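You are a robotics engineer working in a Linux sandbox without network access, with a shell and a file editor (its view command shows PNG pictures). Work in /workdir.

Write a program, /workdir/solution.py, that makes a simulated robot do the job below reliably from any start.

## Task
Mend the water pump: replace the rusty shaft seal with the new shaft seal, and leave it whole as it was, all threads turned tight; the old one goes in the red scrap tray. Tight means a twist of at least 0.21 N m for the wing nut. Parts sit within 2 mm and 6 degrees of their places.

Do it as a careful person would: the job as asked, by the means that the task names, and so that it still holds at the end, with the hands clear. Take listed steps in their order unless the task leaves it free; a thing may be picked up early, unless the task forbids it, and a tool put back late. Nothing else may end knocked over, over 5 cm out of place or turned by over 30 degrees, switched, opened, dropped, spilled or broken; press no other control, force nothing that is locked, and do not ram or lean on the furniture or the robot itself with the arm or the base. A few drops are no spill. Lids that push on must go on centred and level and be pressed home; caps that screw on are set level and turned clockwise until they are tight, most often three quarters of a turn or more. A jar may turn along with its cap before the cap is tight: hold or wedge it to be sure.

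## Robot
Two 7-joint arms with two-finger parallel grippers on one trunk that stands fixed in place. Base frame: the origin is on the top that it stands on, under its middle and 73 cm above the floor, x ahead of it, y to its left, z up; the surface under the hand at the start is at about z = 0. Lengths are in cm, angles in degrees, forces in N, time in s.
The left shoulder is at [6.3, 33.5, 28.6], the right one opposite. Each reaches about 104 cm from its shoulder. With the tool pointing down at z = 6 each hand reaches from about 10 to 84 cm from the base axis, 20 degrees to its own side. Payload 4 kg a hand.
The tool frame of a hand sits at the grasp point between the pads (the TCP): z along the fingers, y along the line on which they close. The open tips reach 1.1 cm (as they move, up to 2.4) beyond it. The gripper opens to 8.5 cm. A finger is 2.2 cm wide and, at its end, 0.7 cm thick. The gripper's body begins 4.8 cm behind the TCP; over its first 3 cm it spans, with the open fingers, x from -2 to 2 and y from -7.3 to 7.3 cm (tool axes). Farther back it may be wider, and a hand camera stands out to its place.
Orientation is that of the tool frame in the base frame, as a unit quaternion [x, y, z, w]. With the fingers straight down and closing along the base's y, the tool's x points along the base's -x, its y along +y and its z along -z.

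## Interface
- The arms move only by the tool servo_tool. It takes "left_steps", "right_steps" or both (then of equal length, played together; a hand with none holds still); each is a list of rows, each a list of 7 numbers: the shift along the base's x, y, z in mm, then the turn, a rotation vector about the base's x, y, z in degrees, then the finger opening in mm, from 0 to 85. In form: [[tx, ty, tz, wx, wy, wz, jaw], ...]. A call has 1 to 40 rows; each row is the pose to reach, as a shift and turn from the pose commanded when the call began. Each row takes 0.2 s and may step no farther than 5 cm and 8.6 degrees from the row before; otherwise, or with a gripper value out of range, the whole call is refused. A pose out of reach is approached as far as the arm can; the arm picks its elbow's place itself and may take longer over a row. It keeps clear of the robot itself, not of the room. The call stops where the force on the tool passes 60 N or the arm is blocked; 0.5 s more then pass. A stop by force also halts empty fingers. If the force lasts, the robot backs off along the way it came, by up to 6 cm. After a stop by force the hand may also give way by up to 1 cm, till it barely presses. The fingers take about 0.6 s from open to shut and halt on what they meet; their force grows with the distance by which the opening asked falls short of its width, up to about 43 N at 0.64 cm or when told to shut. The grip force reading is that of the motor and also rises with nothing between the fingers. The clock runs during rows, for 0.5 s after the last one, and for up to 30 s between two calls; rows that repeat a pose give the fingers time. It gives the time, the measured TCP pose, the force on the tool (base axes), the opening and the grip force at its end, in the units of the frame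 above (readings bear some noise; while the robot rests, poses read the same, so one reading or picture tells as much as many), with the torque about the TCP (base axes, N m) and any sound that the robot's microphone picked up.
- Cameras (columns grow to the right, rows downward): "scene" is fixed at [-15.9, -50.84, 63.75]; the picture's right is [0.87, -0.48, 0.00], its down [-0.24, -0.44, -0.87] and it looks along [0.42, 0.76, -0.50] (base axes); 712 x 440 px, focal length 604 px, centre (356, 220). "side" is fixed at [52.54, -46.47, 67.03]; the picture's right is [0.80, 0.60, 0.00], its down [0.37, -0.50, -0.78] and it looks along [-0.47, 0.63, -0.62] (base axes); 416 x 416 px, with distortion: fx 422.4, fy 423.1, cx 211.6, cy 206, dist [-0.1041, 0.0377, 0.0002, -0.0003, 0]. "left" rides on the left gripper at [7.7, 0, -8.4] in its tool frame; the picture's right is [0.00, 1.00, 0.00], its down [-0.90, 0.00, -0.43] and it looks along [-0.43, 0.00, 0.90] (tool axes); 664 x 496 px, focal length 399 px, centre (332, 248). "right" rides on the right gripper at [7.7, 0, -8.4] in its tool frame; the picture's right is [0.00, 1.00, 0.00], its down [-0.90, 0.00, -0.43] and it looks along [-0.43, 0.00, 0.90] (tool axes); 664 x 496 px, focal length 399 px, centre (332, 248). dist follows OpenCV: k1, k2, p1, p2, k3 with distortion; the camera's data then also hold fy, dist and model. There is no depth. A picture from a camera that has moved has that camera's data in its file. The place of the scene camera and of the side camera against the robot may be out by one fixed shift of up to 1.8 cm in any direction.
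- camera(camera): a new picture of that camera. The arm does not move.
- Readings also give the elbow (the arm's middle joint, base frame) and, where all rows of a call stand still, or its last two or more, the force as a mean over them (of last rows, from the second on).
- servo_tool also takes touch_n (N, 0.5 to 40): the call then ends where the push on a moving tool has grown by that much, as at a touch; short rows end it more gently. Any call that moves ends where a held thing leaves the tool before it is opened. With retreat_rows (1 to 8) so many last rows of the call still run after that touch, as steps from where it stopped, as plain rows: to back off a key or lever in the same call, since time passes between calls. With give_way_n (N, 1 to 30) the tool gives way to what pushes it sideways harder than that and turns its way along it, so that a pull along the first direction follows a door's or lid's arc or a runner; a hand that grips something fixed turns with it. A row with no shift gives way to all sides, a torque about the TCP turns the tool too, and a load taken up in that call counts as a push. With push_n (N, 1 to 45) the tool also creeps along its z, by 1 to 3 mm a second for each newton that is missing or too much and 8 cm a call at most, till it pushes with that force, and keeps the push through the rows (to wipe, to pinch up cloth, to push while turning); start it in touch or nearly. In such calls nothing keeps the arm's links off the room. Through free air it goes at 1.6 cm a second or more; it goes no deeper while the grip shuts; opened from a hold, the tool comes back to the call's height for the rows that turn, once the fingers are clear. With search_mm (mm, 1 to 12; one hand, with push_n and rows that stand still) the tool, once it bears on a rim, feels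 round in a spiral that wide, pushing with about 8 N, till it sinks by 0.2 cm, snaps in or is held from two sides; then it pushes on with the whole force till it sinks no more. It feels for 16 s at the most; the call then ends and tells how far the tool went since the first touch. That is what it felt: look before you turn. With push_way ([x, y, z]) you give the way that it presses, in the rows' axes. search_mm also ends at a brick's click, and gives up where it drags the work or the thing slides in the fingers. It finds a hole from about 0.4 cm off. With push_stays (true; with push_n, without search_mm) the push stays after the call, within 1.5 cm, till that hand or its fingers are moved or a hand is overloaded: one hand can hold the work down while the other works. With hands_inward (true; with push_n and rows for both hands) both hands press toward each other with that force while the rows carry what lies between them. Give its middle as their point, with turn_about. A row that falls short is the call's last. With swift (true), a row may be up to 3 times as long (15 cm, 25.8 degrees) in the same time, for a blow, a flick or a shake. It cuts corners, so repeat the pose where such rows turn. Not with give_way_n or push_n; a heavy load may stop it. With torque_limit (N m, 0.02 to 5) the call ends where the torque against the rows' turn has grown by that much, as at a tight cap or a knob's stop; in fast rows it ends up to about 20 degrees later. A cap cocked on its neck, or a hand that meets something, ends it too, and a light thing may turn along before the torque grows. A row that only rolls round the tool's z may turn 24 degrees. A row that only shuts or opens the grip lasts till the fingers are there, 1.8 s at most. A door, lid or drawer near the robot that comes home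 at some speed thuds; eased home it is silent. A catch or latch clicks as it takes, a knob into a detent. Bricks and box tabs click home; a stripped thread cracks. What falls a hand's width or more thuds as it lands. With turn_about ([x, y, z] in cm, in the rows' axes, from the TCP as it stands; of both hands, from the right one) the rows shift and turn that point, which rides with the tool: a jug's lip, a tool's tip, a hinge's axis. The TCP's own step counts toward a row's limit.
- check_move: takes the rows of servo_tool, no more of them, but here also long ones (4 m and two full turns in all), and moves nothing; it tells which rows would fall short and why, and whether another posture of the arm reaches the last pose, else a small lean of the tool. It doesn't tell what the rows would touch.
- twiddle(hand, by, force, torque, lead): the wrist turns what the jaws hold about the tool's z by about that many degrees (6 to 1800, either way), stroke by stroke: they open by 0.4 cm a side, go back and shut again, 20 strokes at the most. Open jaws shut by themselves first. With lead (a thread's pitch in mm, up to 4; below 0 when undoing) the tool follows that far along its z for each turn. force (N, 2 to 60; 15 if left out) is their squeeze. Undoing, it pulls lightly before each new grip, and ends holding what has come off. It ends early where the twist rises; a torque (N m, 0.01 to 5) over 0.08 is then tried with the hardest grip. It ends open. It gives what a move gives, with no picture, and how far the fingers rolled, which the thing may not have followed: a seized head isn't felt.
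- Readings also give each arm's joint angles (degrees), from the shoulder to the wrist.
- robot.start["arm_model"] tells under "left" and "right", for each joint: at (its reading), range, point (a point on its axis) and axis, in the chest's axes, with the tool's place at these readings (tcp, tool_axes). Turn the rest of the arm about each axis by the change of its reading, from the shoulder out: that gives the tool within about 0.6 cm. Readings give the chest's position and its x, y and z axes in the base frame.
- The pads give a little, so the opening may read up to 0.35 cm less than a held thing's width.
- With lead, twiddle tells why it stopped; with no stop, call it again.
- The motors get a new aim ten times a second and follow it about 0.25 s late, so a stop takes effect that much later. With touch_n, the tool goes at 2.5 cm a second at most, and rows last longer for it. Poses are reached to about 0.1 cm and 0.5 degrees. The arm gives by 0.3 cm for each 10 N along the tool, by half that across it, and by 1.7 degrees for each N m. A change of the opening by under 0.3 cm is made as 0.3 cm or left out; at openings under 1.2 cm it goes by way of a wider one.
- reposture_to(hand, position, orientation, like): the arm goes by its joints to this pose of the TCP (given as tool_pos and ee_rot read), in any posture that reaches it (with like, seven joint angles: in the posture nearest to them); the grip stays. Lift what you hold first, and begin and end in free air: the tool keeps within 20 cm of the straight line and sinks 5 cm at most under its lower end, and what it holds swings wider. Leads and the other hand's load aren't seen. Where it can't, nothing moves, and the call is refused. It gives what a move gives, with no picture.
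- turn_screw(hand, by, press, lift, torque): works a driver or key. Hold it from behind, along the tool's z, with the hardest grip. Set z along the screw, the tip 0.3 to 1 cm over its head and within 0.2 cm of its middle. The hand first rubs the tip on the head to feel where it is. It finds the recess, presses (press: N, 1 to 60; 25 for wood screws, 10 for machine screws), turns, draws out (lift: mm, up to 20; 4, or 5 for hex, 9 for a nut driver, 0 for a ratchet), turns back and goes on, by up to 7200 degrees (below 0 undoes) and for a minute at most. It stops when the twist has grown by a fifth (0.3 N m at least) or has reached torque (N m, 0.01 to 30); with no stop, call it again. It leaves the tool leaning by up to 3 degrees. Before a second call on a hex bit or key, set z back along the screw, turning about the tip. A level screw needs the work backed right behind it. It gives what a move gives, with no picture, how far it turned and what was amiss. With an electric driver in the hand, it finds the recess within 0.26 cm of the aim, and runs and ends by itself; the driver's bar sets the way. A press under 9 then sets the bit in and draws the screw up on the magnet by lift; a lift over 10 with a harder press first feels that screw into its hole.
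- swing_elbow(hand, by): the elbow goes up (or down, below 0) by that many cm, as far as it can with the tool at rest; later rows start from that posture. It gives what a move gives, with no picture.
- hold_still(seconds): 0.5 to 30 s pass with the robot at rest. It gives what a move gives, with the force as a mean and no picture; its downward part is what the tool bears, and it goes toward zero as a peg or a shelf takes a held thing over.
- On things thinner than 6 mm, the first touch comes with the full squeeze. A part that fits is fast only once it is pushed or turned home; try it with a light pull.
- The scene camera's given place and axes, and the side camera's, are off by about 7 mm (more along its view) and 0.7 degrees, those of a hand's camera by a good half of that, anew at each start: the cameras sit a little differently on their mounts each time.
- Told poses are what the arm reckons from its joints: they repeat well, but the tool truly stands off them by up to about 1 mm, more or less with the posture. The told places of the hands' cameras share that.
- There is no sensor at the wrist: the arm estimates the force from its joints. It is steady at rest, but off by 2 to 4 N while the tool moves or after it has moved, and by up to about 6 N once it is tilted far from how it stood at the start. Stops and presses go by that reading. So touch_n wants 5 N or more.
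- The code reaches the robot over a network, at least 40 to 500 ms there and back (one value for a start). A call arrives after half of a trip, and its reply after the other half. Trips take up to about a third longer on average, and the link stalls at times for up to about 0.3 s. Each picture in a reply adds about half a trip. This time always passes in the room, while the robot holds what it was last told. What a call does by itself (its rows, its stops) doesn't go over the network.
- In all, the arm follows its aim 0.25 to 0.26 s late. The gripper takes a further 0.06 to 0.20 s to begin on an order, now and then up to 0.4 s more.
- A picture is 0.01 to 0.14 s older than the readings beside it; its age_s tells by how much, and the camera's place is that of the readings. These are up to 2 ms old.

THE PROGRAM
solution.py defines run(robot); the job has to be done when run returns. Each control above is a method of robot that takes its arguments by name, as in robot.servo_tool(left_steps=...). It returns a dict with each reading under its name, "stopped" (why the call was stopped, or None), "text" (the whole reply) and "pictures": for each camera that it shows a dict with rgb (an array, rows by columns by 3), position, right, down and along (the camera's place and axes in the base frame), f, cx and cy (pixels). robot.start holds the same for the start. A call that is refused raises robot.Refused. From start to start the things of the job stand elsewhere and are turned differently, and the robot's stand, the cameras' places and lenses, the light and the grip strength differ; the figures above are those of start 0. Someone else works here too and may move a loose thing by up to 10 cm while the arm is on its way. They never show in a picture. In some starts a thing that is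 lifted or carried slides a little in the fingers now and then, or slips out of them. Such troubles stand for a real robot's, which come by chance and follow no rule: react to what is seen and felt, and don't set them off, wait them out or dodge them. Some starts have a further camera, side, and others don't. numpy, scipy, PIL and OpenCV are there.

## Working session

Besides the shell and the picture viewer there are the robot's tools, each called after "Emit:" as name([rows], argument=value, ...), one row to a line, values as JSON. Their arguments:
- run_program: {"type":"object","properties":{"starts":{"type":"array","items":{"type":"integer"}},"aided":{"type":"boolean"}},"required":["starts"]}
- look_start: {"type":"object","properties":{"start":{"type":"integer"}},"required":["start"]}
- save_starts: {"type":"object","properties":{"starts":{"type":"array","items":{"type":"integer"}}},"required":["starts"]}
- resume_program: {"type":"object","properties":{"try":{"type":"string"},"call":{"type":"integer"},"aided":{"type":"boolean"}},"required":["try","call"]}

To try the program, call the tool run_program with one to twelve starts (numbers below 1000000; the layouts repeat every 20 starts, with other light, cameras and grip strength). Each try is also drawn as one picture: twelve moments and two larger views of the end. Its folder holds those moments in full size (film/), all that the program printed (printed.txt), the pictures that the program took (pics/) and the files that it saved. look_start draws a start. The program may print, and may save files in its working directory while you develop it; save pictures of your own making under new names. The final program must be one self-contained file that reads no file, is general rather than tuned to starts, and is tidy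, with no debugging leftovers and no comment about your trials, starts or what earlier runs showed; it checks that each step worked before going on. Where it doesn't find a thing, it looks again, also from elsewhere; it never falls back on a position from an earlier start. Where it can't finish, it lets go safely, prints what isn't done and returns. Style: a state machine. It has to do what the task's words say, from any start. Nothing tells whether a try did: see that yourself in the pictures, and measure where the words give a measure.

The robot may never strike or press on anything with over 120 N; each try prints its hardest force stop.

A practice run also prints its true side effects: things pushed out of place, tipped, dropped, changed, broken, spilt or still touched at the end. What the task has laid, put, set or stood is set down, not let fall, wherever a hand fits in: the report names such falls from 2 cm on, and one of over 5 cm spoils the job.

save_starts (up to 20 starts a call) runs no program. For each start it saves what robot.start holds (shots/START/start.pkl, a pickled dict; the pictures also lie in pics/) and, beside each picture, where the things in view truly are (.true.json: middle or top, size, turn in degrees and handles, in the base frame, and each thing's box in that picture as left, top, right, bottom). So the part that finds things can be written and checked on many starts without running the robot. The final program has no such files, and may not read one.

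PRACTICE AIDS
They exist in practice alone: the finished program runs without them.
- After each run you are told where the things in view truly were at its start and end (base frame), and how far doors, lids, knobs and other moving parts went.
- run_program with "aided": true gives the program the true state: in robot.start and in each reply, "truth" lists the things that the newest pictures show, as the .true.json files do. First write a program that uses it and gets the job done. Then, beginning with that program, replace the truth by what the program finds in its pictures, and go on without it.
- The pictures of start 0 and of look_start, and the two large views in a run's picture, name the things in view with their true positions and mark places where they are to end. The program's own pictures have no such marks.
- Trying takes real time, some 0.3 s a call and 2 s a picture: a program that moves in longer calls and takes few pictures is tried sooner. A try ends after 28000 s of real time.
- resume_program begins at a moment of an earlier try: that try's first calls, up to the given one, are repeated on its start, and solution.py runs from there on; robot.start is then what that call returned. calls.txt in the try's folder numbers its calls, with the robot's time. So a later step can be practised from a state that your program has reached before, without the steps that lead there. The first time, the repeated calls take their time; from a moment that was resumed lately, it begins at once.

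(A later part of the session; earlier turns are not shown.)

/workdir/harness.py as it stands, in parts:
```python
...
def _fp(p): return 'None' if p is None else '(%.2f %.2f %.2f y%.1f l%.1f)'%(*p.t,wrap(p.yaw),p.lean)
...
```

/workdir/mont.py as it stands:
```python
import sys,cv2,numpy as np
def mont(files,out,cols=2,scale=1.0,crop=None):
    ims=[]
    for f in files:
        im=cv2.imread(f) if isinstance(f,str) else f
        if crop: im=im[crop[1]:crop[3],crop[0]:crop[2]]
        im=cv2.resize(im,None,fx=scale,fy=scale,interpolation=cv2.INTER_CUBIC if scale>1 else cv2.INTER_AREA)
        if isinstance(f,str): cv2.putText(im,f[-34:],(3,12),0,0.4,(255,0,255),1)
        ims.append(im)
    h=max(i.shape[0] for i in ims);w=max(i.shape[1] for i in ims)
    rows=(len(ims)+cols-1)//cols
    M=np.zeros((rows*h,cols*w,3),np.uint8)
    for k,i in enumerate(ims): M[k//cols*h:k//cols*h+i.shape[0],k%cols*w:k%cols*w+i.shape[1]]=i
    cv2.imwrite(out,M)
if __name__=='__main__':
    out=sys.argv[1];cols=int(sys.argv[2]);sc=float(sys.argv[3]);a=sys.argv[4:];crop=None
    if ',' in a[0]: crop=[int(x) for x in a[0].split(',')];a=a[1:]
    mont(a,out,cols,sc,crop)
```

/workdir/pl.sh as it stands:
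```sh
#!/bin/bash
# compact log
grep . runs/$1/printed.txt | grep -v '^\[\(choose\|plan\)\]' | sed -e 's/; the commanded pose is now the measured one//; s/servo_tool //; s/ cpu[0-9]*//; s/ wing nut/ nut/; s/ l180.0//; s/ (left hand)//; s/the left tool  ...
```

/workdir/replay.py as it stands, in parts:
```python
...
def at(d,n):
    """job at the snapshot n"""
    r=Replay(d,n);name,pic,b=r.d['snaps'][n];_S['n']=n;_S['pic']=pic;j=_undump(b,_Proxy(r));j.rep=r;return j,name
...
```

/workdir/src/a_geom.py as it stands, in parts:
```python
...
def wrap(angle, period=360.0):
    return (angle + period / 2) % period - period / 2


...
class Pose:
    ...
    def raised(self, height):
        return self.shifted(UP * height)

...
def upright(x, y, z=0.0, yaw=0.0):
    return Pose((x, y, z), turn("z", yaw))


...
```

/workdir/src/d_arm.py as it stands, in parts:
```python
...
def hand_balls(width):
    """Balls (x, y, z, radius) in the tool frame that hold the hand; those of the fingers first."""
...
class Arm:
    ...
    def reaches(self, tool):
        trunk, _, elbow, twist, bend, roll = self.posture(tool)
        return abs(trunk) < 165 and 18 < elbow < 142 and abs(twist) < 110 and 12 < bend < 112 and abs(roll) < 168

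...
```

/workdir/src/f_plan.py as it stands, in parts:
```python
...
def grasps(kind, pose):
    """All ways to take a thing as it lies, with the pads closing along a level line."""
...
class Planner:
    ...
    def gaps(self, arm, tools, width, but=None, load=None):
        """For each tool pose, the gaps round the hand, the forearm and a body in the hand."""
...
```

Emit:
run_program(starts=[6,26,777777,1004,38,27,39,42,31,32,34,30])

```text
start 6: the program ran to its end; ended at 1111 s after 506 calls; force stops 0; side effects: none; picture: runs/020_start6/film.png
truly, at the start (base frame, cm): new shaft seal middle [14.9, -25.6, 0.8], turned 119.0 degrees; pump cover middle [17.8, -17.0, 13.4], turned -90.0 degrees; wing nut middle [19.0, -11.4, 15.0], turned -90.0 degrees; wing nut middle [19.0, -22.6, 15.0], turned -90.0 degrees; red scrap tray top [16.7, 3.0, 0.4], turned 17.0 degrees; leaflet middle [42.1, -19.8, 13.3], turned -72.0 degrees
truly, at the end (base frame, cm): new shaft seal middle [19.0, -17.0, 11.5], turned 122.0 degrees; brass impeller middle [19.0, -17.0, 13.2], turned -88.0 degrees; pump cover middle [17.8, -17.0, 13.4], turned -90.0 degrees; wing nut middle [19.0, -11.4, 15.0], turned -116.0 degrees; wing nut middle [19.0, -22.6, 15.0], turned 61.0 degrees; rusty shaft seal middle [16.7, 2.9, 1.2], turned -90.0 degrees; red scrap tray top [16.7, 2.9, 0.4], turned 17.0 degrees; leaflet middle [42.1, -19.8, 13.3], turned -72.0 degrees; red scrap tray middle [16.7, 2.9, 1.5], turned 17.0 degrees
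 left 0 g12.8 0.49 [0.1, 2.1, 0.6]
   drive -4 left 0 g16.5 0.51 [0.5, 1.2, -0.1]
   pic59 inspect second wing nut (19.04 -11.42 13.98 y-26.2 l0.0) s0.64 
The second wing nut took a twist of 0.43 N m.
[choose] #504 t1104 cpu68 left second wing nut pump (19.00 -11.42 21.65 y35.5 l180.0) w4.55
[withdraw] #504 t1104 cpu68 left second wing nut pump (19.00 -11.42 21.65 y35.5 l180.0) w4.55
[report] #506 t1111 cpu68 left second wing nut pump (19.00 -11.42 32.00 y35.5 l180.0) w4.55
The pump is mended.

start 26: the program ran to its end; ended at 806 s after 293 calls; force stops 0; side effects: none; picture: runs/020_start26/film.png
truly, at the start (base frame, cm): new shaft seal middle [14.9, -25.6, 0.8], turned 119.0 degrees; pump cover middle [17.8, -17.0, 13.4], turned -90.0 degrees; wing nut middle [19.0, -11.4, 15.0], turned -90.0 degrees; wing nut middle [19.0, -22.6, 15.0], turned -90.0 degrees; red scrap tray top [16.7, 3.0, 0.4], turned 17.0 degrees; leaflet middle [42.1, -19.8, 13.3], turned -72.0 degrees
truly, at the end (base frame, cm): new shaft seal middle [-3.9, -15.0, 0.8], turned 17.0 degrees; brass impeller middle [26.0, -33.0, 1.0], turned -87.0 degrees; pump cover middle [37.3, 23.0, 3.0], turned -30.0 degrees; wing nut middle [37.9, 10.1, 1.0], turned -11.0 degrees; wing nut middle [4.1, -12.9, 1.0], turned -110.0 degrees; rusty shaft seal middle [16.8, 2.6, 1.2], turned -90.0 degrees; red scrap tray top [16.7, 3.0, 0.4], turned 17.0 degrees; red scrap tray middle [16.7, 3.0, 1.5], turned 17.0 degrees
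.49 y27.5 l141.0) w3.84
Giving up: could not find the new seal.
[let_go] #291 t801 cpu151 right new seal bench (-4.47 -15.25 23.49 y27.5 l141.0) w3.84
   >> #292 servo_tool stops so far: 1
   >> #293 servo_tool stops so far: 1
[report] #293 t806 cpu151 right new seal bench (-4.47 -15.25 26.00 y27.5 l141.0) w6.35
Not done: the new seal is not on the pump; the impeller is not on the pump; the cover is not on the pump; the first wing nut is not on the pump; the second wing nut is not on the pump.

start 777777: the program ran to its end; ended at 938 s after 451 calls; force stops 0; side effects: none; picture: runs/020_start777777/film.png
truly, at the start (base frame, cm): new shaft seal middle [14.3, -14.8, 0.8], turned -79.0 degrees; brass impeller middle [29.0, -12.0, 13.2], turned -90.0 degrees; pump cover middle [27.8, -12.0, 13.4], turned -90.0 degrees; wing nut middle [29.0, -6.4, 15.0], turned -90.0 degrees; wing nut middle [29.0, -17.6, 15.0], turned -90.0 degrees; red scrap tray top [24.7, 9.4, 0.4], turned 128.0 degrees; leaflet middle [57.4, 0.8, 13.3], turned -90.0 degrees
truly, at the end (base frame, cm): new shaft seal middle [29.0, -12.0, 11.5], turned -103.0 degrees; brass impeller middle [29.0, -12.0, 13.2], turned -88.0 degrees; pump cover middle [27.8, -12.0, 13.4], turned -90.0 degrees; wing nut middle [29.0, -6.4, 15.0], turned -102.0 degrees; wing nut middle [29.0, -17.6, 15.0], turned 72.0 degrees; rusty shaft seal middle [24.6, 9.2, 1.2], turned -70.0 degrees; red scrap tray top [24.7, 9.4, 0.4], turned 128.0 degrees; red scrap tray middle [24.7, 9.4, 1.5], turned 128.0 degrees; leaflet middle [57.4, 0.8, 13.3], turned -90.0 degrees
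e -4 left 0 g14.3 0.51 [-1.1, -0.3, 0.1]
   drive -4 left 0 g16.0 0.56 [-1.9, -1.0, 0.4]
   pic51 inspect second wing nut (28.95 -6.45 14.11 y167.9 l0.0) s0.65 
The second wing nut took a twist of 0.39 N m.
[choose] #449 t929 cpu48 left second wing nut pump (28.94 -6.43 21.66 y49.3 l180.0) w4.48
[withdraw] #449 t929 cpu48 left second wing nut pump (28.94 -6.43 21.66 y49.3 l180.0) w4.48
[report] #451 t938 cpu48 left second wing nut pump (28.94 -6.43 32.00 y49.3 l180.0) w4.48
The pump is mended.

start 1004: the program ran to its end; ended at 1194 s after 500 calls; force stops 0; side effects: none; picture: runs/020_start1004/film.png
truly, at the start (base frame, cm): new shaft seal middle [30.5, 4.0, 0.8], turned 51.0 degrees; pump cover middle [22.8, -7.0, 13.4], turned -90.0 degrees; wing nut middle [24.0, -1.4, 15.0], turned -90.0 degrees; wing nut middle [24.0, -12.6, 15.0], turned -90.0 degrees; red scrap tray top [15.0, 10.2, 0.4], turned -150.0 degrees; leaflet middle [49.4, -10.0, 13.3], turned -83.0 degrees; red scrap tray middle [15.0, 10.2, 1.5], turned -150.0 degrees
truly, at the end (base frame, cm): new shaft seal middle [24.0, -7.0, 11.5], turned 33.0 degrees; brass impeller middle [24.0, -7.0, 13.2], turned -88.0 degrees; pump cover middle [22.9, -7.0, 13.4], turned -90.0 degrees; wing nut middle [24.0, -1.4, 15.0], turned 76.0 degrees; wing nut middle [24.0, -12.6, 15.0], turned -115.0 degrees; rusty shaft seal middle [15.2, 10.4, 1.2], turned -90.0 degrees; red scrap tray top [15.0, 10.2, 0.4], turned -150.0 degrees; red scrap tray middle [15.0, 10.2, 1.5], turned -150.0 degrees; leaflet middle [49.4, -10.0, 13.3], turned -83.0 degrees
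eft 0 g13.1 0.43 [-3.7, -4.4, -2.6]
   drive -4 left -0 g14.9 0.53 [-3.7, -5.1, -2.8]
   pic58 inspect second wing nut (24.04 -1.43 14.02 y166.1 l0.0) s0.59 
The second wing nut took a twist of 0.27 N m.
[choose] #498 t1183 cpu64 left second wing nut pump (24.02 -1.41 21.75 y46.7 l180.0) w4.51
[withdraw] #498 t1183 cpu64 left second wing nut pump (24.02 -1.41 21.75 y46.7 l180.0) w4.51
[report] #500 t1194 cpu64 left second wing nut pump (24.02 -1.41 32.00 y46.7 l180.0) w4.51
The pump is mended.

start 38: the program ran to its end; ended at 1151 s after 450 calls; force stops 0; side effects: none; picture: runs/020_start38/film.png
truly, at the start (base frame, cm): new shaft seal middle [18.2, -6.4, 0.8], turned -144.0 degrees; pump cover middle [27.8, -17.0, 13.4], turned -90.0 degrees; wing nut middle [29.0, -11.4, 15.0], turned -90.0 degrees; wing nut middle [29.0, -22.6, 15.0], turned -90.0 degrees; red scrap tray top [27.0, 7.8, 0.4], turned -57.0 degrees; leaflet middle [59.0, -9.0, 13.3], turned -94.0 degrees; red scrap tray middle [27.0, 7.8, 1.5], turned -57.0 degrees
truly, at the end (base frame, cm): new shaft seal middle [29.0, -17.0, 11.5], turned -146.0 degrees; brass impeller middle [29.0, -17.0, 13.2], turned -88.0 degrees; pump cover middle [27.8, -17.0, 13.4], turned -90.0 degrees; wing nut middle [29.0, -11.4, 15.0], turned -105.0 degrees; wing nut middle [29.0, -22.6, 15.0], turned -110.0 degrees; rusty shaft seal middle [27.0, 7.7, 1.2], turned -70.0 degrees; red scrap tray top [27.0, 7.8, 0.4], turned -57.0 degrees; red scrap tray middle [27.0, 7.8, 1.5], turned -57.0 degrees; leaflet middle [59.0, -9.0, 13.3], turned -94.0 degrees
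eft 0 g14.0 0.45 [-1.2, -1.4, 1.6]
   drive -4 left 0 g15.1 0.52 [-2.3, 1.1, 2.5]
   pic51 inspect second wing nut (29.00 -11.35 14.09 y164.6 l0.0) s0.63 
The second wing nut took a twist of 0.36 N m.
[choose] #448 t1141 cpu49 left second wing nut pump (28.99 -11.39 21.67 y46.6 l180.0) w4.48
[withdraw] #448 t1141 cpu49 left second wing nut pump (28.99 -11.39 21.67 y46.6 l180.0) w4.48
[report] #450 t1150 cpu49 left second wing nut pump (28.99 -11.39 32.00 y46.6 l180.0) w4.48
The pump is mended.

start 27: the program ran to its end; ended at 1058 s after 480 calls; force stops 0; side effects: none; picture: runs/020_start27/film.png
truly, at the start (base frame, cm): new shaft seal middle [4.0, -16.1, 0.8], turned 170.0 degrees; pump cover middle [17.8, -17.0, 13.4], turned -90.0 degrees; wing nut middle [19.0, -11.4, 15.0], turned -90.0 degrees; wing nut middle [19.0, -22.6, 15.0], turned -90.0 degrees; red scrap tray top [14.3, 13.0, 0.4], turned -112.0 degrees; leaflet middle [45.6, -19.3, 13.3], turned -78.0 degrees
truly, at the end (base frame, cm): new shaft seal middle [19.0, -17.0, 11.5], turned -150.0 degrees; brass impeller middle [19.0, -17.0, 13.2], turned -88.0 degrees; pump cover middle [17.8, -17.0, 13.4], turned -90.0 degrees; wing nut middle [19.0, -11.4, 15.0], turned 62.0 degrees; wing nut middle [19.0, -22.6, 15.0], turned -118.0 degrees; rusty shaft seal middle [13.4, 10.7, 1.2], turned -110.0 degrees; red scrap tray top [14.3, 13.0, 0.4], turned -112.0 degrees; leaflet middle [45.6, -19.3, 13.3], turned -78.0 degrees; red scrap tray middle [14.3, 13.0, 1.5], turned -112.0 degrees
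eft 0 g14.0 0.54 [0.2, 0.4, 0.4]
   drive -4 left 0 g15.2 0.62 [-0.8, -0.6, -0.6]
   pic56 inspect second wing nut (18.99 -11.39 14.02 y151.5 l0.0) s0.64 
The second wing nut took a twist of 0.37 N m.
[choose] #478 t1049 cpu58 left second wing nut pump (18.96 -11.37 21.68 y31.5 l180.0) w4.55
[withdraw] #478 t1049 cpu58 left second wing nut pump (18.96 -11.37 21.68 y31.5 l180.0) w4.55
[report] #480 t1058 cpu58 left second wing nut pump (18.96 -11.37 32.00 y31.5 l180.0) w4.55
The pump is mended.

start 39: the program ran to its end; ended at 1032 s after 470 calls; force stops 0; side effects: none; picture: runs/020_start39/film.png
truly, at the start (base frame, cm): new shaft seal middle [6.0, -16.3, 0.8], turned 164.0 degrees; pump cover middle [17.8, -12.0, 13.4], turned -90.0 degrees; wing nut middle [19.0, -6.4, 15.0], turned -90.0 degrees; wing nut middle [19.0, -17.6, 15.0], turned -90.0 degrees; red scrap tray top [24.0, 17.9, 0.4], turned -52.0 degrees; leaflet middle [46.1, -5.7, 13.3], turned -96.0 degrees
truly, at the end (base frame, cm): new shaft seal middle [19.0, -12.0, 11.5], turned -144.0 degrees; brass impeller middle [19.0, -12.0, 13.2], turned -88.0 degrees; pump cover middle [17.8, -12.0, 13.4], turned -90.0 degrees; wing nut middle [19.0, -6.4, 15.0], turned 63.0 degrees; wing nut middle [19.0, -17.6, 15.0], turned -121.0 degrees; rusty shaft seal middle [24.0, 17.5, 1.2], turned -70.0 degrees; red scrap tray top [24.0, 17.9, 0.4], turned -52.0 degrees; leaflet middle [46.1, -5.7, 13.3], turned -96.0 degrees; red scrap tray middle [24.0, 17.9, 1.5], turned -52.0 degrees
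4 left 0 g13.4 0.52 [-1.7, -1.3, 1.5]
   drive -4 left 0 g16.4 0.47 [-0.3, -0.6, 0.3]
   pic54 inspect second wing nut (19.00 -6.44 14.11 y153.0 l0.0) s0.61 
The second wing nut took a twist of 0.40 N m.
[choose] #468 t1023 cpu57 left second wing nut pump (19.04 -6.47 21.62 y33.3 l180.0) w4.54
[withdraw] #468 t1023 cpu57 left second wing nut pump (19.04 -6.47 21.62 y33.3 l180.0) w4.54
[report] #470 t1032 cpu57 left second wing nut pump (19.04 -6.47 32.00 y33.3 l180.0) w4.54
The pump is mended.

start 42: the program ran to its end; ended at 995 s after 449 calls; force stops 0; side effects: none; picture: runs/020_start42/film.png
truly, at the start (base frame, cm): new shaft seal middle [12.9, -2.7, 0.8], turned 51.0 degrees; brass impeller middle [29.0, -12.0, 13.2], turned -90.0 degrees; pump cover middle [27.8, -12.0, 13.4], turned -90.0 degrees; wing nut middle [29.0, -6.4, 15.0], turned -90.0 degrees; wing nut middle [29.0, -17.6, 15.0], turned -90.0 degrees; red scrap tray top [32.6, 18.6, 0.4], turned -82.0 degrees; leaflet middle [54.3, -14.1, 13.3], turned -88.0 degrees; red scrap tray middle [32.6, 18.6, 1.5], turned -82.0 degrees
truly, at the end (base frame, cm): new shaft seal middle [29.0, -12.0, 11.5], turned 77.0 degrees; brass impeller middle [29.0, -12.0, 13.2], turned -87.0 degrees; pump cover middle [27.8, -12.0, 13.4], turned -90.0 degrees; wing nut middle [29.0, -6.4, 15.0], turned 79.0 degrees; wing nut middle [29.0, -17.6, 15.0], turned -105.0 degrees; red scrap tray top [32.6, 18.6, 0.4], turned -82.0 degrees; leaflet middle [54.3, -14.1, 13.3], turned -88.0 degrees; red scrap tray middle [32.6, 18.6, 1.5], turned -82.0 degrees
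ve -4 left 0 g13.8 0.37 [-0.8, -0.4, 0.1]
   drive -4 left 0 g14.9 0.37 [-0.5, 1.6, 1.4]
   pic51 inspect second wing nut (29.07 -6.39 14.02 y-10.8 l0.0) s0.61 
The second wing nut took a twist of 0.38 N m.
[choose] #447 t986 cpu50 left second wing nut pump (29.01 -6.35 21.68 y51.5 l180.0) w4.53
[withdraw] #447 t986 cpu50 left second wing nut pump (29.01 -6.35 21.68 y51.5 l180.0) w4.53
[report] #449 t994 cpu50 left second wing nut pump (29.01 -6.35 32.00 y51.5 l180.0) w4.53
The pump is mended.

start 31: the program ran to its end; ended at 1146 s after 454 calls; force stops 0; side effects: none; picture: runs/020_start31/film.png
truly, at the start (base frame, cm): new shaft seal middle [27.2, -27.0, 0.8], turned 45.0 degrees; pump cover middle [27.8, -12.0, 13.4], turned -90.0 degrees; wing nut middle [29.0, -6.4, 15.0], turned -90.0 degrees; wing nut middle [29.0, -17.6, 15.0], turned -90.0 degrees; red scrap tray top [16.6, 11.6, 0.4], turned -82.0 degrees; leaflet middle [56.8, -12.7, 13.3], turned -100.0 degrees
truly, at the end (base frame, cm): new shaft seal middle [29.0, -12.0, 11.5], turned 48.0 degrees; brass impeller middle [29.0, -12.0, 13.2], turned -88.0 degrees; pump cover middle [27.8, -12.0, 13.4], turned -90.0 degrees; wing nut middle [29.0, -6.4, 15.0], turned -95.0 degrees; wing nut middle [29.0, -17.6, 15.0], turned 77.0 degrees; rusty shaft seal middle [16.5, 11.4, 1.2], turned -90.0 degrees; red scrap tray top [16.6, 11.6, 0.4], turned -82.0 degrees; leaflet middle [56.8, -12.7, 13.3], turned -100.0 degrees; red scrap tray middle [16.6, 11.6, 1.5], turned -82.0 degrees
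ve -4 left 0 g11.4 0.2 [-1.4, 2.1, 2.1]
   drive -4 left -0 g15.1 0.2 [-0.1, 0.6, 2.0]
   pic52 inspect second wing nut (28.94 -6.36 14.05 y-5.4 l0.0) s0.63 
The second wing nut took a twist of 0.28 N m.
[choose] #452 t1136 cpu54 left second wing nut pump (28.90 -6.34 21.66 y57.4 l180.0) w4.51
[withdraw] #452 t1136 cpu54 left second wing nut pump (28.90 -6.34 21.66 y57.4 l180.0) w4.51
[report] #454 t1146 cpu54 left second wing nut pump (28.90 -6.34 32.00 y57.4 l180.0) w4.51
The pump is mended.

start 32: the program ran to its end; ended at 1214 s after 591 calls; force stops 0; side effects: none; picture: runs/020_start32/film.png
truly, at the start (base frame, cm): new shaft seal middle [33.1, -28.4, 0.8], turned -3.0 degrees; brass impeller middle [24.0, -17.0, 13.2], turned -90.0 degrees; pump cover middle [22.8, -17.0, 13.4], turned -90.0 degrees; wing nut middle [24.0, -11.4, 15.0], turned -90.0 degrees; wing nut middle [24.0, -22.6, 15.0], turned -90.0 degrees; red scrap tray top [23.8, 4.1, 0.4], turned -169.0 degrees; leaflet middle [51.8, -24.5, 13.3], turned -101.0 degrees
truly, at the end (base frame, cm): brass impeller middle [24.0, -17.0, 13.2], turned -88.0 degrees; pump cover middle [22.8, -17.0, 13.4], turned -90.0 degrees; wing nut middle [24.0, -11.4, 15.0], turned 69.0 degrees; wing nut middle [24.0, -22.6, 15.0], turned -116.0 degrees; rusty shaft seal middle [23.9, 4.1, 1.2], turned -70.0 degrees; red scrap tray top [23.9, 4.2, 0.4], turned -169.0 degrees; red scrap tray middle [23.9, 4.2, 1.5], turned -169.0 degrees; leaflet middle [51.9, -24.5, 13.3], turned -102.0 degrees
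 -0 g14.4 0.44 [-2.4, 0.8, 0.9]
   drive -4 left 0 g15.0 0.53 [-2.6, 0.3, 1.0]
   pic81 inspect second wing nut (24.07 -11.48 14.04 y159.0 l0.0) s0.63 
The second wing nut took a twist of 0.39 N m.
[choose] #589 t1205 cpu103 left second wing nut pump (24.14 -11.44 21.68 y37.4 l180.0) w4.51
[withdraw] #589 t1205 cpu103 left second wing nut pump (24.14 -11.44 21.68 y37.4 l180.0) w4.51
[report] #591 t1214 cpu103 left second wing nut pump (24.14 -11.44 32.00 y37.4 l180.0) w4.51
The pump is mended.

start 34: the program ran to its end; ended at 999 s after 451 calls; force stops 0; side effects: none; picture: runs/020_start34/film.png
truly, at the start (base frame, cm): new shaft seal middle [31.7, 8.0, 0.8], turned -150.0 degrees; brass impeller middle [24.0, -7.0, 13.2], turned -90.0 degrees; pump cover middle [22.8, -7.0, 13.4], turned -90.0 degrees; wing nut middle [24.0, -1.4, 15.0], turned -90.0 degrees; wing nut middle [24.0, -12.6, 15.0], turned -90.0 degrees; red scrap tray top [35.2, 21.8, 0.4], turned -52.0 degrees; leaflet middle [46.2, -14.7, 13.3], turned -92.0 degrees; red scrap tray middle [35.2, 21.8, 1.5], turned -52.0 degrees
truly, at the end (base frame, cm): new shaft seal middle [24.0, -7.0, 11.5], turned -101.0 degrees; brass impeller middle [24.0, -7.0, 13.2], turned -88.0 degrees; pump cover middle [22.8, -7.0, 13.4], turned -90.0 degrees; wing nut middle [24.0, -1.4, 15.0], turned 75.0 degrees; wing nut middle [24.0, -12.6, 15.0], turned 69.0 degrees; rusty shaft seal middle [35.3, 21.8, 1.2], turned -49.0 degrees; red scrap tray top [35.2, 21.8, 0.4], turned -52.0 degrees; leaflet middle [46.2, -14.7, 13.3], turned -92.0 degrees; red scrap tray middle [35.2, 21.8, 1.5], turned -52.0 degrees
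 -4 left -0 g13.9 0.34 [-3.7, 0.0, 0.6]
   drive -4 left 0 g17.9 0.28 [-2.1, -0.4, -1.0]
   pic51 inspect second wing nut (24.08 -1.52 14.03 y165.0 l0.0) s0.63 
The second wing nut took a twist of 0.42 N m.
[choose] #449 t990 cpu47 left second wing nut pump (24.07 -1.51 21.70 y46.8 l180.0) w4.53
[withdraw] #449 t990 cpu47 left second wing nut pump (24.07 -1.51 21.70 y46.8 l180.0) w4.53
[report] #451 t999 cpu47 left second wing nut pump (24.07 -1.51 32.00 y46.8 l180.0) w4.56
The pump is mended.

start 30: the program ran to its end; ended at 589 s after 225 calls; force stops 0; side effects: none; picture: runs/020_start30/film.png
truly, at the start (base frame, cm): new shaft seal middle [33.6, 7.5, 0.8], turned 98.0 degrees; brass impeller middle [29.0, -7.0, 13.2], turned -90.0 degrees; pump cover middle [27.8, -7.0, 13.4], turned -90.0 degrees; wing nut middle [29.0, -1.4, 15.0], turned -90.0 degrees; wing nut middle [29.0, -12.6, 15.0], turned -90.0 degrees; red scrap tray top [14.0, 12.6, 0.4], turned 93.0 degrees; leaflet middle [51.9, 7.0, 13.3], turned -85.0 degrees
truly, at the end (base frame, cm): new shaft seal middle [29.0, -7.0, 11.5], turned 81.0 degrees; brass impeller middle [32.3, 17.9, 1.0], turned -68.0 degrees; pump cover middle [6.1, -16.3, 3.0], turned -130.0 degrees; wing nut middle [14.0, -7.1, 1.0], turned -71.0 degrees; wing nut middle [29.0, -22.0, 1.0], turned -170.0 degrees; rusty shaft seal middle [14.2, 10.1, 1.2], turned 170.0 degrees; red scrap tray top [14.0, 12.6, 0.4], turned 93.0 degrees; leaflet middle [51.9, 7.0, 13.3], turned -85.0 degrees; red scrap tray middle [14.0, 12.6, 1.5], turned 93.0 degrees
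eller bench (32.14 26.43 16.16 y-90.0 l165.0) w8.53
[plan] #222 t550 cpu58 left impeller bench (32.14 26.43 16.16 y-90.0 l165.0) w8.53
Giving up: no hand can get at the impeller.
[let_go] #222 t550 cpu72 left impeller open (32.14 26.43 16.16 y-90.0 l165.0) w8.53
[report] #225 t589 cpu72 left impeller open (32.14 26.43 26.00 y-90.0 l165.0) w8.53
Not done: the impeller is not on the pump; the cover is not on the pump; the first wing nut is not on the pump; the second wing nut is not on the pump.
```

```bash
cd /workdir; N=22 python3 odd.py '020_*'
```

```text
020_start6 [0.42, 0.43] The pump is mended.
   [take]#187 feel short 1.76 at z 4.87 [-1.1, 1.3, -0.5]
   [take]#187 take: the fingers did not get the new seal
   [search]#194 [search] #194 t503 cpu31 left new seal bench 
020_start26 [] Not done: the new seal is not on the pump; the impeller is n
   [approach]#113 pic13 review scrap tray loose -> loose (16.80 2.58 -0.00 y17.4 l0.0) s0.77
   [set_down]#182 pic24 review scrap tray loose -> loose (16.72 2.85 -0.01 y17.0 l0.1) s0.80
   [take]#192 feel short 1.73 at z 4.84 [0.2, 0.8, 0.3]
   [take]#192 take: the fingers did not get the new seal
   [search]#199 [search] #199 t519 cpu31 left new seal bench 
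   [search]#199 pic29 review impeller loose -> missing (25.98 -33.14 -0.01 y0.9 l0.1) s0.36
   [plan]#218 pic34 review impeller missing -> loose (26.01 -32.99 -0.00 y1.1 l0.0) s0.74
   [approach]#237 pic35 review first nut loose -> loose (4.27 -13.13 -0.00 y158.8 l0.0) s0.72
   [carry]#247 >> #249 stops so far: 1 | stopped in row 5 (right hand): the arm was blocked (arm near the robot's body)
   [carry]#247 carry: the right arm was stopped
   [recover]#249 >> #250 stops so far: 1
   [recover]#249 >> #251 stops so far: 1
   [carry]#251 >> #252 stops so far: 1
   [carry]#251 >> #253 stops so far: 1
   [carry]#251 >> #254 stops so far: 1
   [carry]#251 >> #255 reposture_to stops so far: 1
   [carry]#251 >> #256 stops so far: 1
   [check_spot]#256 pic36 hold True slid [ 0.28 -0.02 -0.52] [ 0.08 4.2 -0.11] s0.80
   [check_spot]#256 pic36 review first nut loose -> loose (4.05 -12.98 -0.00 y161.9 l0.0) s0.67
   [check_spot]#256 pic36 review second nut loose -> loose (37.63 9.79 -0.00 y-100.3 l0.0) s0.49
   [set_down]#257 >> #258 stops so far: 1
   [set_down]#257 >> #259 stops so far: 1
020_start27 [0.29, 0.37] The pump is mended.
   [approach]#104 pic13 review first nut loose -> missing (21.96 -1.97 -0.00 y100.0 l0.0) s0.30
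   [take]#108 feel short 1.60 at z 17.32 [0.2, -0.2, -0.7]
   [take]#108 take: the second nut does not come off
   [check_spot]#142 pic18 review first nut missing -> loose (21.92 -1.99 -0.00 y100.3 l0.0) s0.71
020_start30 [] Not done: the impeller is not on the pump; the cover is not 
   [carry]#207 >> #208 stopped in row 4 (left hand): the held thing left the tool
   [carry]#207 carry: the left hand has lost what it held
   [search]#212 [search] #212 t535 cpu39 left impeller bench 
   [plan]#222 Giving up: no hand can get at the impeller.
   [let_go]#222 [let_go] #222 t550 cpu72 left impeller open 
   [report]#225 Not done: the impeller is not on the pump; the cover is not on the pump; the first nut is not on the pump; the second nut is not on the pump.
020_start31 [0.29, 0.28] The pump is mended.
   [approach]#113 pic13 review first nut loose -> missing (31.07 3.00 -0.00 y-80.0 l0.0) s0.37
   [check_spot]#125 pic14 review first nut missing -> loose (31.05 2.99 -0.00 y100.1 l0.0) s0.78
020_start32 [0.27, 0.39] The pump is mended.
   [check_spot]#65 pic9 hold True slid [-0.06 0.11 -0.04] [-7.72 -0.04 4.57] s0.78
   [approach]#340 pic43 review second nut loose -> loose (33.80 -13.66 -0.00 y81.9 l0.0) s0.78
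   [carry]#354 >> #355 heard: thud | stopped in row 11 (left hand): the held thing left the tool
   [carry]#354 carry: the left hand has lost what it held
   [search]#359 [search] #359 t794 cpu44 left second nut bench 
   [take]#411 take: the left hand has lost what it held
   [carry]#417 >> #418 heard: thud
   [carry]#417 carry: the left hand has lost what it held
   [recover]#418 >> #419 stopped in row 1 (left hand): the held thing left the tool
   [search]#422 [search] #422 t879 cpu57 left second nut bench 
   [take]#449 take: the fingers did not get the second nut
   [search]#455 [search] #455 t956 cpu88 left second nut bench 
020_start34 [0.32, 0.42] The pump is mended.
   [mount]#189 feel short 3.72 at z 16.53 [-0.1, 1.7, -0.3]
   [mount]#189 >> #192 went: [-0.04, -0.01, -3.14] | stopped in row 3 (left hand): it sank and bears again, or is held from two sides
020_start38 [0.31, 0.36] The pump is mended.
   [check_spot]#64 pic9 hold True slid [-0.11 -0.09 0.02] [ 8.15 -1. -4.16] s0.82
   [line_up]#224 pic32 hold True slid [ 0.09 -0.04 0.53] [ 0.69 0.98 -0.14] s0.70
020_start39 [0.43, 0.4] The pump is mended.
   [survey]#0 pic5 review scrap tray loose -> loose (24.04 17.45 -0.00 y128.7 l0.0) s0.74
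   [approach]#109 pic13 review first nut loose -> missing (18.96 3.04 -0.00 y60.2 l0.0) s0.33
   [check_spot]#121 pic14 review first nut missing -> loose (19.00 3.04 -0.00 y59.9 l0.0) s0.76
   [check_spot]#143 pic18 hold True slid [0.84 0.11 0.94] [-1.08 2.84 -3.38] s0.53
   [set_down]#144 feel short 1.23 at z 8.11 [-0.3, -0.7, -1.7]
   [set_down]#144 pic19 review cover loose -> loose (38.70 29.37 0.00 y63.7 l0.0) s0.47
   [set_down]#179 pic25 review scrap tray loose -> loose (24.10 17.80 -0.01 y127.9 l0.0) s0.80
   [line_up]#196 pic27 hold True slid [ 0.21 -0.04 0. ] [-0.01 0. 0. ] s0.69
   [mount]#197 feel short 3.80 at z 16.61 [-1.5, -1.6, 0.5]
   [mount]#197 >> #200 went: [-0.06, -0.09, -3.13] | stopped in row 3 (left hand): it sank and bears again, or is held from two sides
   [approach]#221 pic32 review cover loose -> loose (38.99 29.08 0.00 y64.9 l0.1) s0.64
   [mount]#252 feel short 1.43 at z 18.26 [1.1, -0.5, 0.7]
   [mount]#252 >> #255 went: [0.08, 0.06, -0.94] | stopped in row 3 (left hand): it sank and bears again, or is held from two sides
   [approach]#349 pic44 review second nut loose -> loose (25.97 3.38 -0.00 y95.7 l0.0) s0.80
   [approach]#354 pic45 review second nut loose -> loose (20.92 4.22 -0.00 y96.2 l0.0) s0.80
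   [mount]#371 feel short 1.48 at z 18.31 [0.9, -0.5, 0.7]
   [mount]#371 >> #374 went: [0.09, 0.05, -0.95] | stopped in row 3 (left hand): it sank and bears again, or is held from two sides
020_start42 [0.35, 0.38] The pump is mended.
   [mount]#194 feel short 3.61 at z 16.42 [-0.6, 1.8, 0.0]
   [mount]#194 >> #197 went: [-0.02, 0.04, 0.02] | stopped in row 3 (left hand): it sank and bears again, or is held from two sides
020_start1004 [0.21, 0.38, 0.27] The pump is mended.
   [check_spot]#64 pic9 hold True slid [-0.19 -0. -0. ] [ 0.01 -0.01 -0.91] s0.81
   [take]#108 feel short 1.60 at z 17.32 [-1.1, -0.6, 0.6]
   [take]#108 take: the second nut does not come off
   [mount]#215 feel short 3.61 at z 16.42 [0.7, -2.3, 0.0]
   [mount]#215 >> #218 went: [-0.03, -0.01, -3.08] | stopped in row 3 (left hand): it sank and bears again, or is held from two sides
   [approach]#222 pic32 review impeller loose -> loose (29.92 -26.08 -0.00 y-1.6 l0.0) s0.74
020_start777777 [0.35, 0.39] The pump is mended.
```

```bash
cd /workdir && bash pl.sh 020_start26 | grep -v "stops so far" | sed -n '/#182/,$p' | head -70; bash pl.sh 020_start6 | sed -n '/#18[0-9] /,/#25[0-9] /p' | head -30
```

```text
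[set_down] #182 t489 left rusty seal tray (16.80 2.58 8.01 y-97.5) w2.55
   feel short 0.64 at z 2.85 [0.2, 1.2, -0.2]
   pic24 review scrap tray loose -> loose (16.72 2.85 -0.01 y17.0 l0.1) s0.80 
[approach] #186 t496 left new seal pump (16.80 2.58 7.85 y-97.5) w3.88
[take] #192 t508 left new seal pump (23.46 -25.66 15.89 y-180.0 l165.0) w3.88
   feel short 1.73 at z 4.84 [0.2, 0.8, 0.3]
take: the fingers did not get the new seal
[recover] #197 t518 left new seal pump (14.95 -25.67 4.84 y-140.9) w3.88
[search] #199 t519 left new seal bench (14.95 -25.67 9.84 y-140.9) w3.88
   pic29 review impeller loose -> missing (25.98 -33.14 -0.01 y0.9 l0.1) s0.36 
[approach] #212 t548 left new seal bench (11.05 -11.11 23.76 y-75.0 l165.0) w8.51
   pic34 review impeller missing -> loose (26.01 -32.99 -0.00 y1.1 l0.0) s0.74 
   calibrated right (19.01 -17.01 0.00 y-0.2 l0.0) [ 0.21 -0.08 -0.07] [-0.19 -0.3  -0.02] leaflet (34.26 -22.74 0.00 y21.0 l0.0)
[approach] #237 t642 right new seal bench (21.98 -14.10 24.50 y105.4) w8.51
   pic35 review first nut loose -> loose (4.27 -13.13 -0.00 y158.8 l0.0) s0.72 
[take] #243 t663 right new seal bench (15.49 -26.41 8.10 y127.1 l130.0) w3.84
[carry] #247 t669 right new seal bench (15.62 -26.51 5.30 y127.1 l130.0) w2.55
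carry: the right arm was stopped
[recover] #249 t696 right new seal bench (11.73 -26.34 33.19 y172.4 l135.3) w2.55
[carry] #251 t698 right new seal bench (11.73 -26.34 36.19 y172.4 l135.3) w2.55
[check_spot] #256 t718 right new seal bench (-4.47 -15.25 8.48 y27.5 l141.0) w2.55
   pic36 hold True (-4.59 -15.39 5.44 y-101.0 l15.3) slid [ 0.28 -0.02 -0.52] [ 0.08  4.2  -0.11] s0.80 
   pic36 review first nut loose -> loose (4.05 -12.98 -0.00 y161.9 l0.0) s0.67 
   pic36 review second nut loose -> loose (37.63 9.79 -0.00 y-100.3 l0.0) s0.49 
[set_down] #257 t718 right new seal bench (-4.47 -15.25 8.48 y27.5 l141.0) w2.55
   feel short 0.81 at z 3.49 [-1.7, -0.1, 1.3]
[search] #261 t725 right new seal bench (-4.47 -15.25 8.49 y27.5 l141.0) w3.84
search: there is no free way
[recover] #261 t725 right new seal bench (-4.47 -15.25 8.49 y27.5 l141.0) w3.84
   pic38 review second nut loose -> loose (38.04 10.01 -0.00 y-102.8 l0.0) s0.59 
[search] #263 t730 right new seal bench (-4.47 -15.25 13.49 y27.5 l141.0) w3.84
search: there is no free way
[recover] #263 t730 right new seal bench (-4.47 -15.25 13.49 y27.5 l141.0) w3.84
   pic39 review scrap tray loose -> loose (16.69 2.65 -0.01 y17.2 l0.1) s0.66 
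[search] #265 t737 right new seal bench (-4.47 -15.25 18.49 y27.5 l141.0) w3.84
search: there is no free way
[recover] #265 t737 right new seal bench (-4.47 -15.25 18.49 y27.5 l141.0) w3.84
[search] #267 t743 right new seal bench (-4.47 -15.25 23.49 y27.5 l141.0) w3.84
search: there is no free way
[recover] #267 t743 right new seal bench (-4.47 -15.25 23.49 y27.5 l141.0) w3.84
[search] #269 t748 right new seal bench (-4.47 -15.25 23.49 y27.5 l141.0) w3.84
search: there is no free way
[recover] #269 t748 right new seal bench (-4.47 -15.25 23.49 y27.5 l141.0) w3.84
[search] #271 t752 right new seal bench (-4.47 -15.25 23.49 y27.5 l141.0) w3.84
search: there is no free way
[recover] #271 t752 right new seal bench (-4.47 -15.25 23.49 y27.5 l141.0) w3.84
[search] #273 t757 right new seal bench (-4.47 -15.25 23.49 y27.5 l141.0) w3.84
search: there is no free way
[recover] #273 t757 right new seal bench (-4.47 -15.25 23.49 y27.5 l141.0) w3.84
[search] #275 t762 right new seal bench (-4.47 -15.25 23.49 y27.5 l141.0) w3.84
search: there is no free way
[recover] #275 t762 right new seal bench (-4.47 -15.25 23.49 y27.5 l141.0) w3.84
[search] #277 t766 right new seal bench (-4.47 -15.25 23.49 y27.5 l141.0) w3.84
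search: there is no free way
[recover] #277 t766 right new seal bench (-4.47 -15.25 23.49 y27.5 l141.0) w3.84
[search] #279 t771 right new seal bench (-4.47 -15.25 23.49 y27.5 l141.0) w3.84
search: there is no free way
[recover] #279 t771 right new seal bench (-4.47 -15.25 23.49 y27.5 l141.0) w3.84
[search] #281 t776 right new seal bench (-4.47 -15.25 23.49 y27.5 l141.0) w3.84
search: there is no free way
[recover] #281 t776 right new seal bench (-4.47 -15.25 23.49 y27.5 l141.0) w3.84
[search] #283 t781 right new seal bench (-4.47 -15.25 23.49 y27.5 l141.0) w3.84
search: there is no free way
[recover] #283 t781 right new seal bench (-4.47 -15.25 23.49 y27.5 l141.0) w3.84
[search] #285 t786 right new seal bench (-4.47 -15.25 23.49 y27.5 l141.0) w3.84
search: there is no free way
[recover] #285 t786 right new seal bench (-4.47 -15.25 23.49 y27.5 l141.0) w3.84
[search] #287 t791 right new seal bench (-4.47 -15.25 23.49 y27.5 l141.0) w3.84
search: there is no free way
[recover] #287 t791 right new seal bench (-4.47 -15.25 23.49 y27.5 l141.0) w3.84
[approach] #181 t480 left new seal pump (16.72 2.91 7.91 y-97.5) w3.87
[take] #187 t493 left new seal pump (23.50 -25.62 15.89 y-180.0 l165.0) w3.87
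   feel short 1.76 at z 4.87 [-1.1, 1.3, -0.5]
take: the fingers did not get the new seal
[recover] #192 t502 left new seal pump (14.97 -25.63 4.87 y-140.7) w3.87
[search] #194 t503 left new seal bench (14.97 -25.63 9.87 y-140.7) w3.87
[approach] #207 t531 left new seal bench (11.07 -11.08 23.76 y-75.0 l165.0) w8.53
[take] #213 t558 left new seal bench (14.85 -26.10 8.10 y-97.3) w3.93
[carry] #217 t565 left new seal bench (14.82 -26.10 5.30 y-98.1) w2.55
[check_spot] #221 t579 left new seal bench (-2.23 -22.44 8.11 y-117.5) w2.55
   pic31 hold True (-2.02 -21.93 5.03 y100.1 l0.1) slid [ 0.02 -0.03 -0.  ] [-0.01  0.01 -0.  ] s0.79 
[set_down] #222 t579 left new seal bench (-2.23 -22.44 8.11 y-117.5) w2.55
   feel short 0.77 at z 3.08 [-1.7, 2.2, 1.5]
[approach] #226 t586 left new seal pump (-2.23 -22.44 8.08 y-117.5) w3.85
[take] #230 t589 left new seal pump (-2.02 -21.97 7.61 y-112.6) w3.85
[carry] #234 t596 left new seal pump (-2.00 -21.93 4.81 y-114.0) w2.52
[line_up] #238 t610 left new seal pump (18.99 -17.00 18.81 y-90.0) w2.52
   pic34 hold True (18.98 -16.99 16.23 y120.0 l0.1) slid [-0.04 -0.02 -0.  ] [-0.01  0.02 -0.  ] s0.85 
[mount] #239 t610 left new seal pump (18.99 -17.00 18.81 y-90.0) w2.52
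   feel short 0.47 at z 13.28 [-0.9, 2.9, 2.6]
   feel short 1.48 at z 13.29 [-0.5, 2.7, 1.0]
   pic35 inspect new seal (19.01 -17.00 10.72 y120.0 l0.0) s0.84 
[approach] #245 t618 left impeller pump (19.01 -16.96 18.29 y-90.0) w3.87
[take] #251 t628 left impeller pump (26.04 -32.98 8.35 y157.0) w3.48
```

View /workdir/runs/020_start26/film.png

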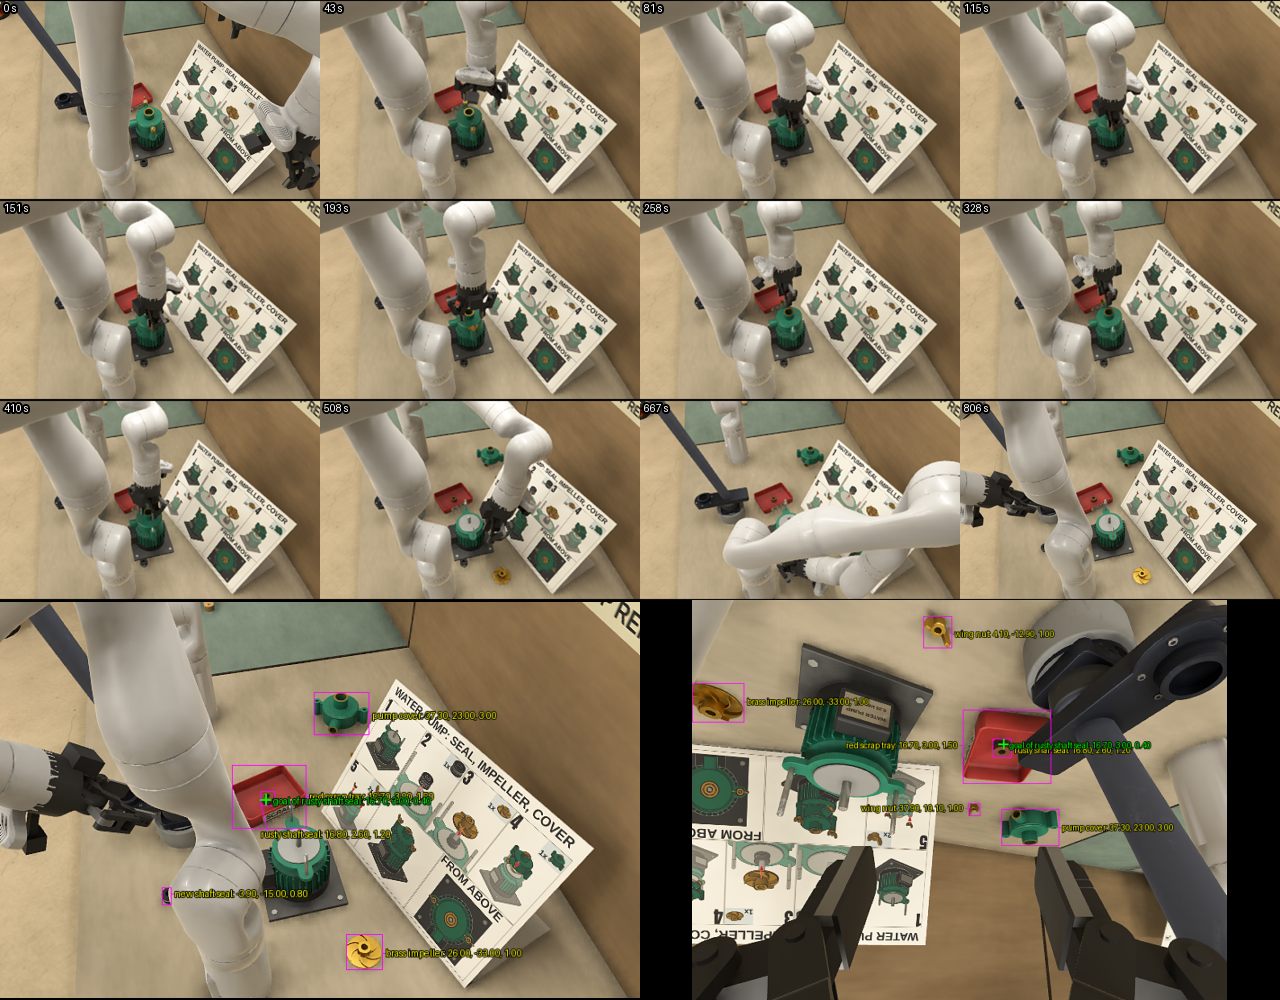

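```bash
cd /workdir && cat > t11.py <<'E'
from replay import *
for d,n in (('020_start6',207),('020_start26',212)):
    j,name=at(d,n);s=j.scene.new_seal
    print(d,name,_fp(s.pose),s.state,s.astray,_fp(j.scene.pump))
    arm=j.arms[0]
    out=[]
    for g in grasps(s.kind,upright(14.9,-25.6)):
        if g.awkwardness<32:
            pose=upright(14.9,-25.6);tools=[(pose@g).raised(h) for h in np.linspace(0,5,4)]
            if arm.reaches(tools[0]):
                G=j.planner.gaps(arm,tools,g.opening,None).min(0)
                if G[:24].min()>.05: out.append((G[24:].min(),G[24:].argmin()+24,wrap(tools[0].yaw),180-tools[0].lean,g.awkwardness))
    for o in sorted(out,reverse=True)[:14]: print(np.round(o,2))
print(np.c_[np.arange(len(hand_balls(3.87))),hand_balls(3.87)][24:])
E
python3 t11.py
```

```text
020_start6 choose (14.91 -25.60 -0.01 y120.2 l0.0) loose False (18.98 -17.00 0.00 y0.1 l0.0)
[   0.35   32.   -142.5     0.     15.  ]
[   0.35   32.   -150.      0.     15.  ]
[  0.25  51.   -97.5    0.    25.  ]
[  0.19  51.   -97.5    0.    19.9 ]
[   0.18   41.   -157.5     0.     25.  ]
[   0.14   51.   -135.      0.     25.  ]
[   0.13   51.   -142.5     0.     25.  ]
[   0.11   50.   -150.      0.     25.  ]
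[   0.09   32.   -142.5     0.     25.  ]
[   0.08   50.   -135.      0.     25.  ]
[  0.03  51.   -97.5    0.    15.1 ]
[   0.02   33.   -150.      5.     30.  ]
[  0.01  51.   -97.5    0.    15.  ]
[  0.01  51.   -97.5    0.     9.9 ]
020_start26 choose (14.88 -25.70 -0.01 y0.0 l0.0) loose False (18.98 -17.09 0.00 y-0.2 l0.0)
[   0.32   32.   -142.5     0.     15.  ]
[   0.32   32.   -150.      0.     15.  ]
[  0.21  51.   -97.5    0.    25.  ]
[  0.19  51.   -97.5    0.    19.9 ]
[   0.18   41.   -157.5     0.     25.  ]
[   0.16   41.   -150.      0.     25.  ]
[   0.15   41.   -135.      0.     25.  ]
[   0.15   41.   -142.5     0.     25.  ]
[   0.06   32.   -142.5     0.     25.  ]
[  0.03  51.   -97.5    0.    15.1 ]
[   0.02   50.   -135.      0.     25.  ]
[ -0.03  51.   -97.5    0.    15.  ]
[ -0.03  51.   -97.5    0.     9.9 ]
[ -0.03  51.   -97.5    0.     5.1 ]
[[ 24.     0.3    4.26  -4.7    2.  ]
 [ 25.     0.3   -4.26  -4.7    2.  ]
 [ 26.    -0.3    4.26  -4.7    2.  ]
 [ 27.    -0.3   -4.26  -4.7    2.  ]
 [ 28.     0.3    4.8   -7.     2.2 ]
 [ 29.     0.3   -4.8   -7.     2.2 ]
 [ 30.    -0.3    4.8   -7.     2.2 ]
 [ 31.    -0.3   -4.8   -7.     2.2 ]
 [ 32.     0.     0.   -10.5    4.  ]
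 [ 33.     0.     0.   -12.5    4.  ]
 [ 34.     0.     0.   -14.5    4.  ]
 [ 35.     0.     0.   -16.5    4.  ]
 [ 36.     0.     0.   -18.5    4.  ]
 [ 37.     0.     0.   -20.5    4.  ]
 [ 38.     0.     0.   -22.5    4.  ]
 [ 39.     0.     0.   -24.5    4.  ]
 [ 40.     0.     0.   -27.     4.8 ]
 [ 41.     0.     0.   -30.95   5.6 ]
 [ 42.    -4.4   -0.7   -9.1    1.15]
 [ 43.    -4.4   -0.7  -10.9    1.15]
 [ 44.    -4.4    0.7   -9.1    1.15]
 [ 45.    -4.4    0.7  -10.9    1.15]
 [ 46.    -5.4   -1.6   -8.2    0.1 ]
 [ 47.    -5.4   -1.6  -11.8    0.1 ]
 [ 48.    -5.4    1.6   -8.2    0.1 ]
 [ 49.    -5.4    1.6  -11.8    0.1 ]
 [ 50.     8.    -0.6  -10.     2.05]
 [ 51.     8.     0.6  -10.     2.05]
 [ 52.     6.2   -3.4  -15.3    1.75]
 [ 53.     6.2   -1.7  -15.3    1.75]
 [ 54.     6.2    0.   -15.3    1.75]
 [ 55.     6.2    1.7  -15.3    1.75]
 [ 56.     6.2    3.4  -15.3    1.75]]
```

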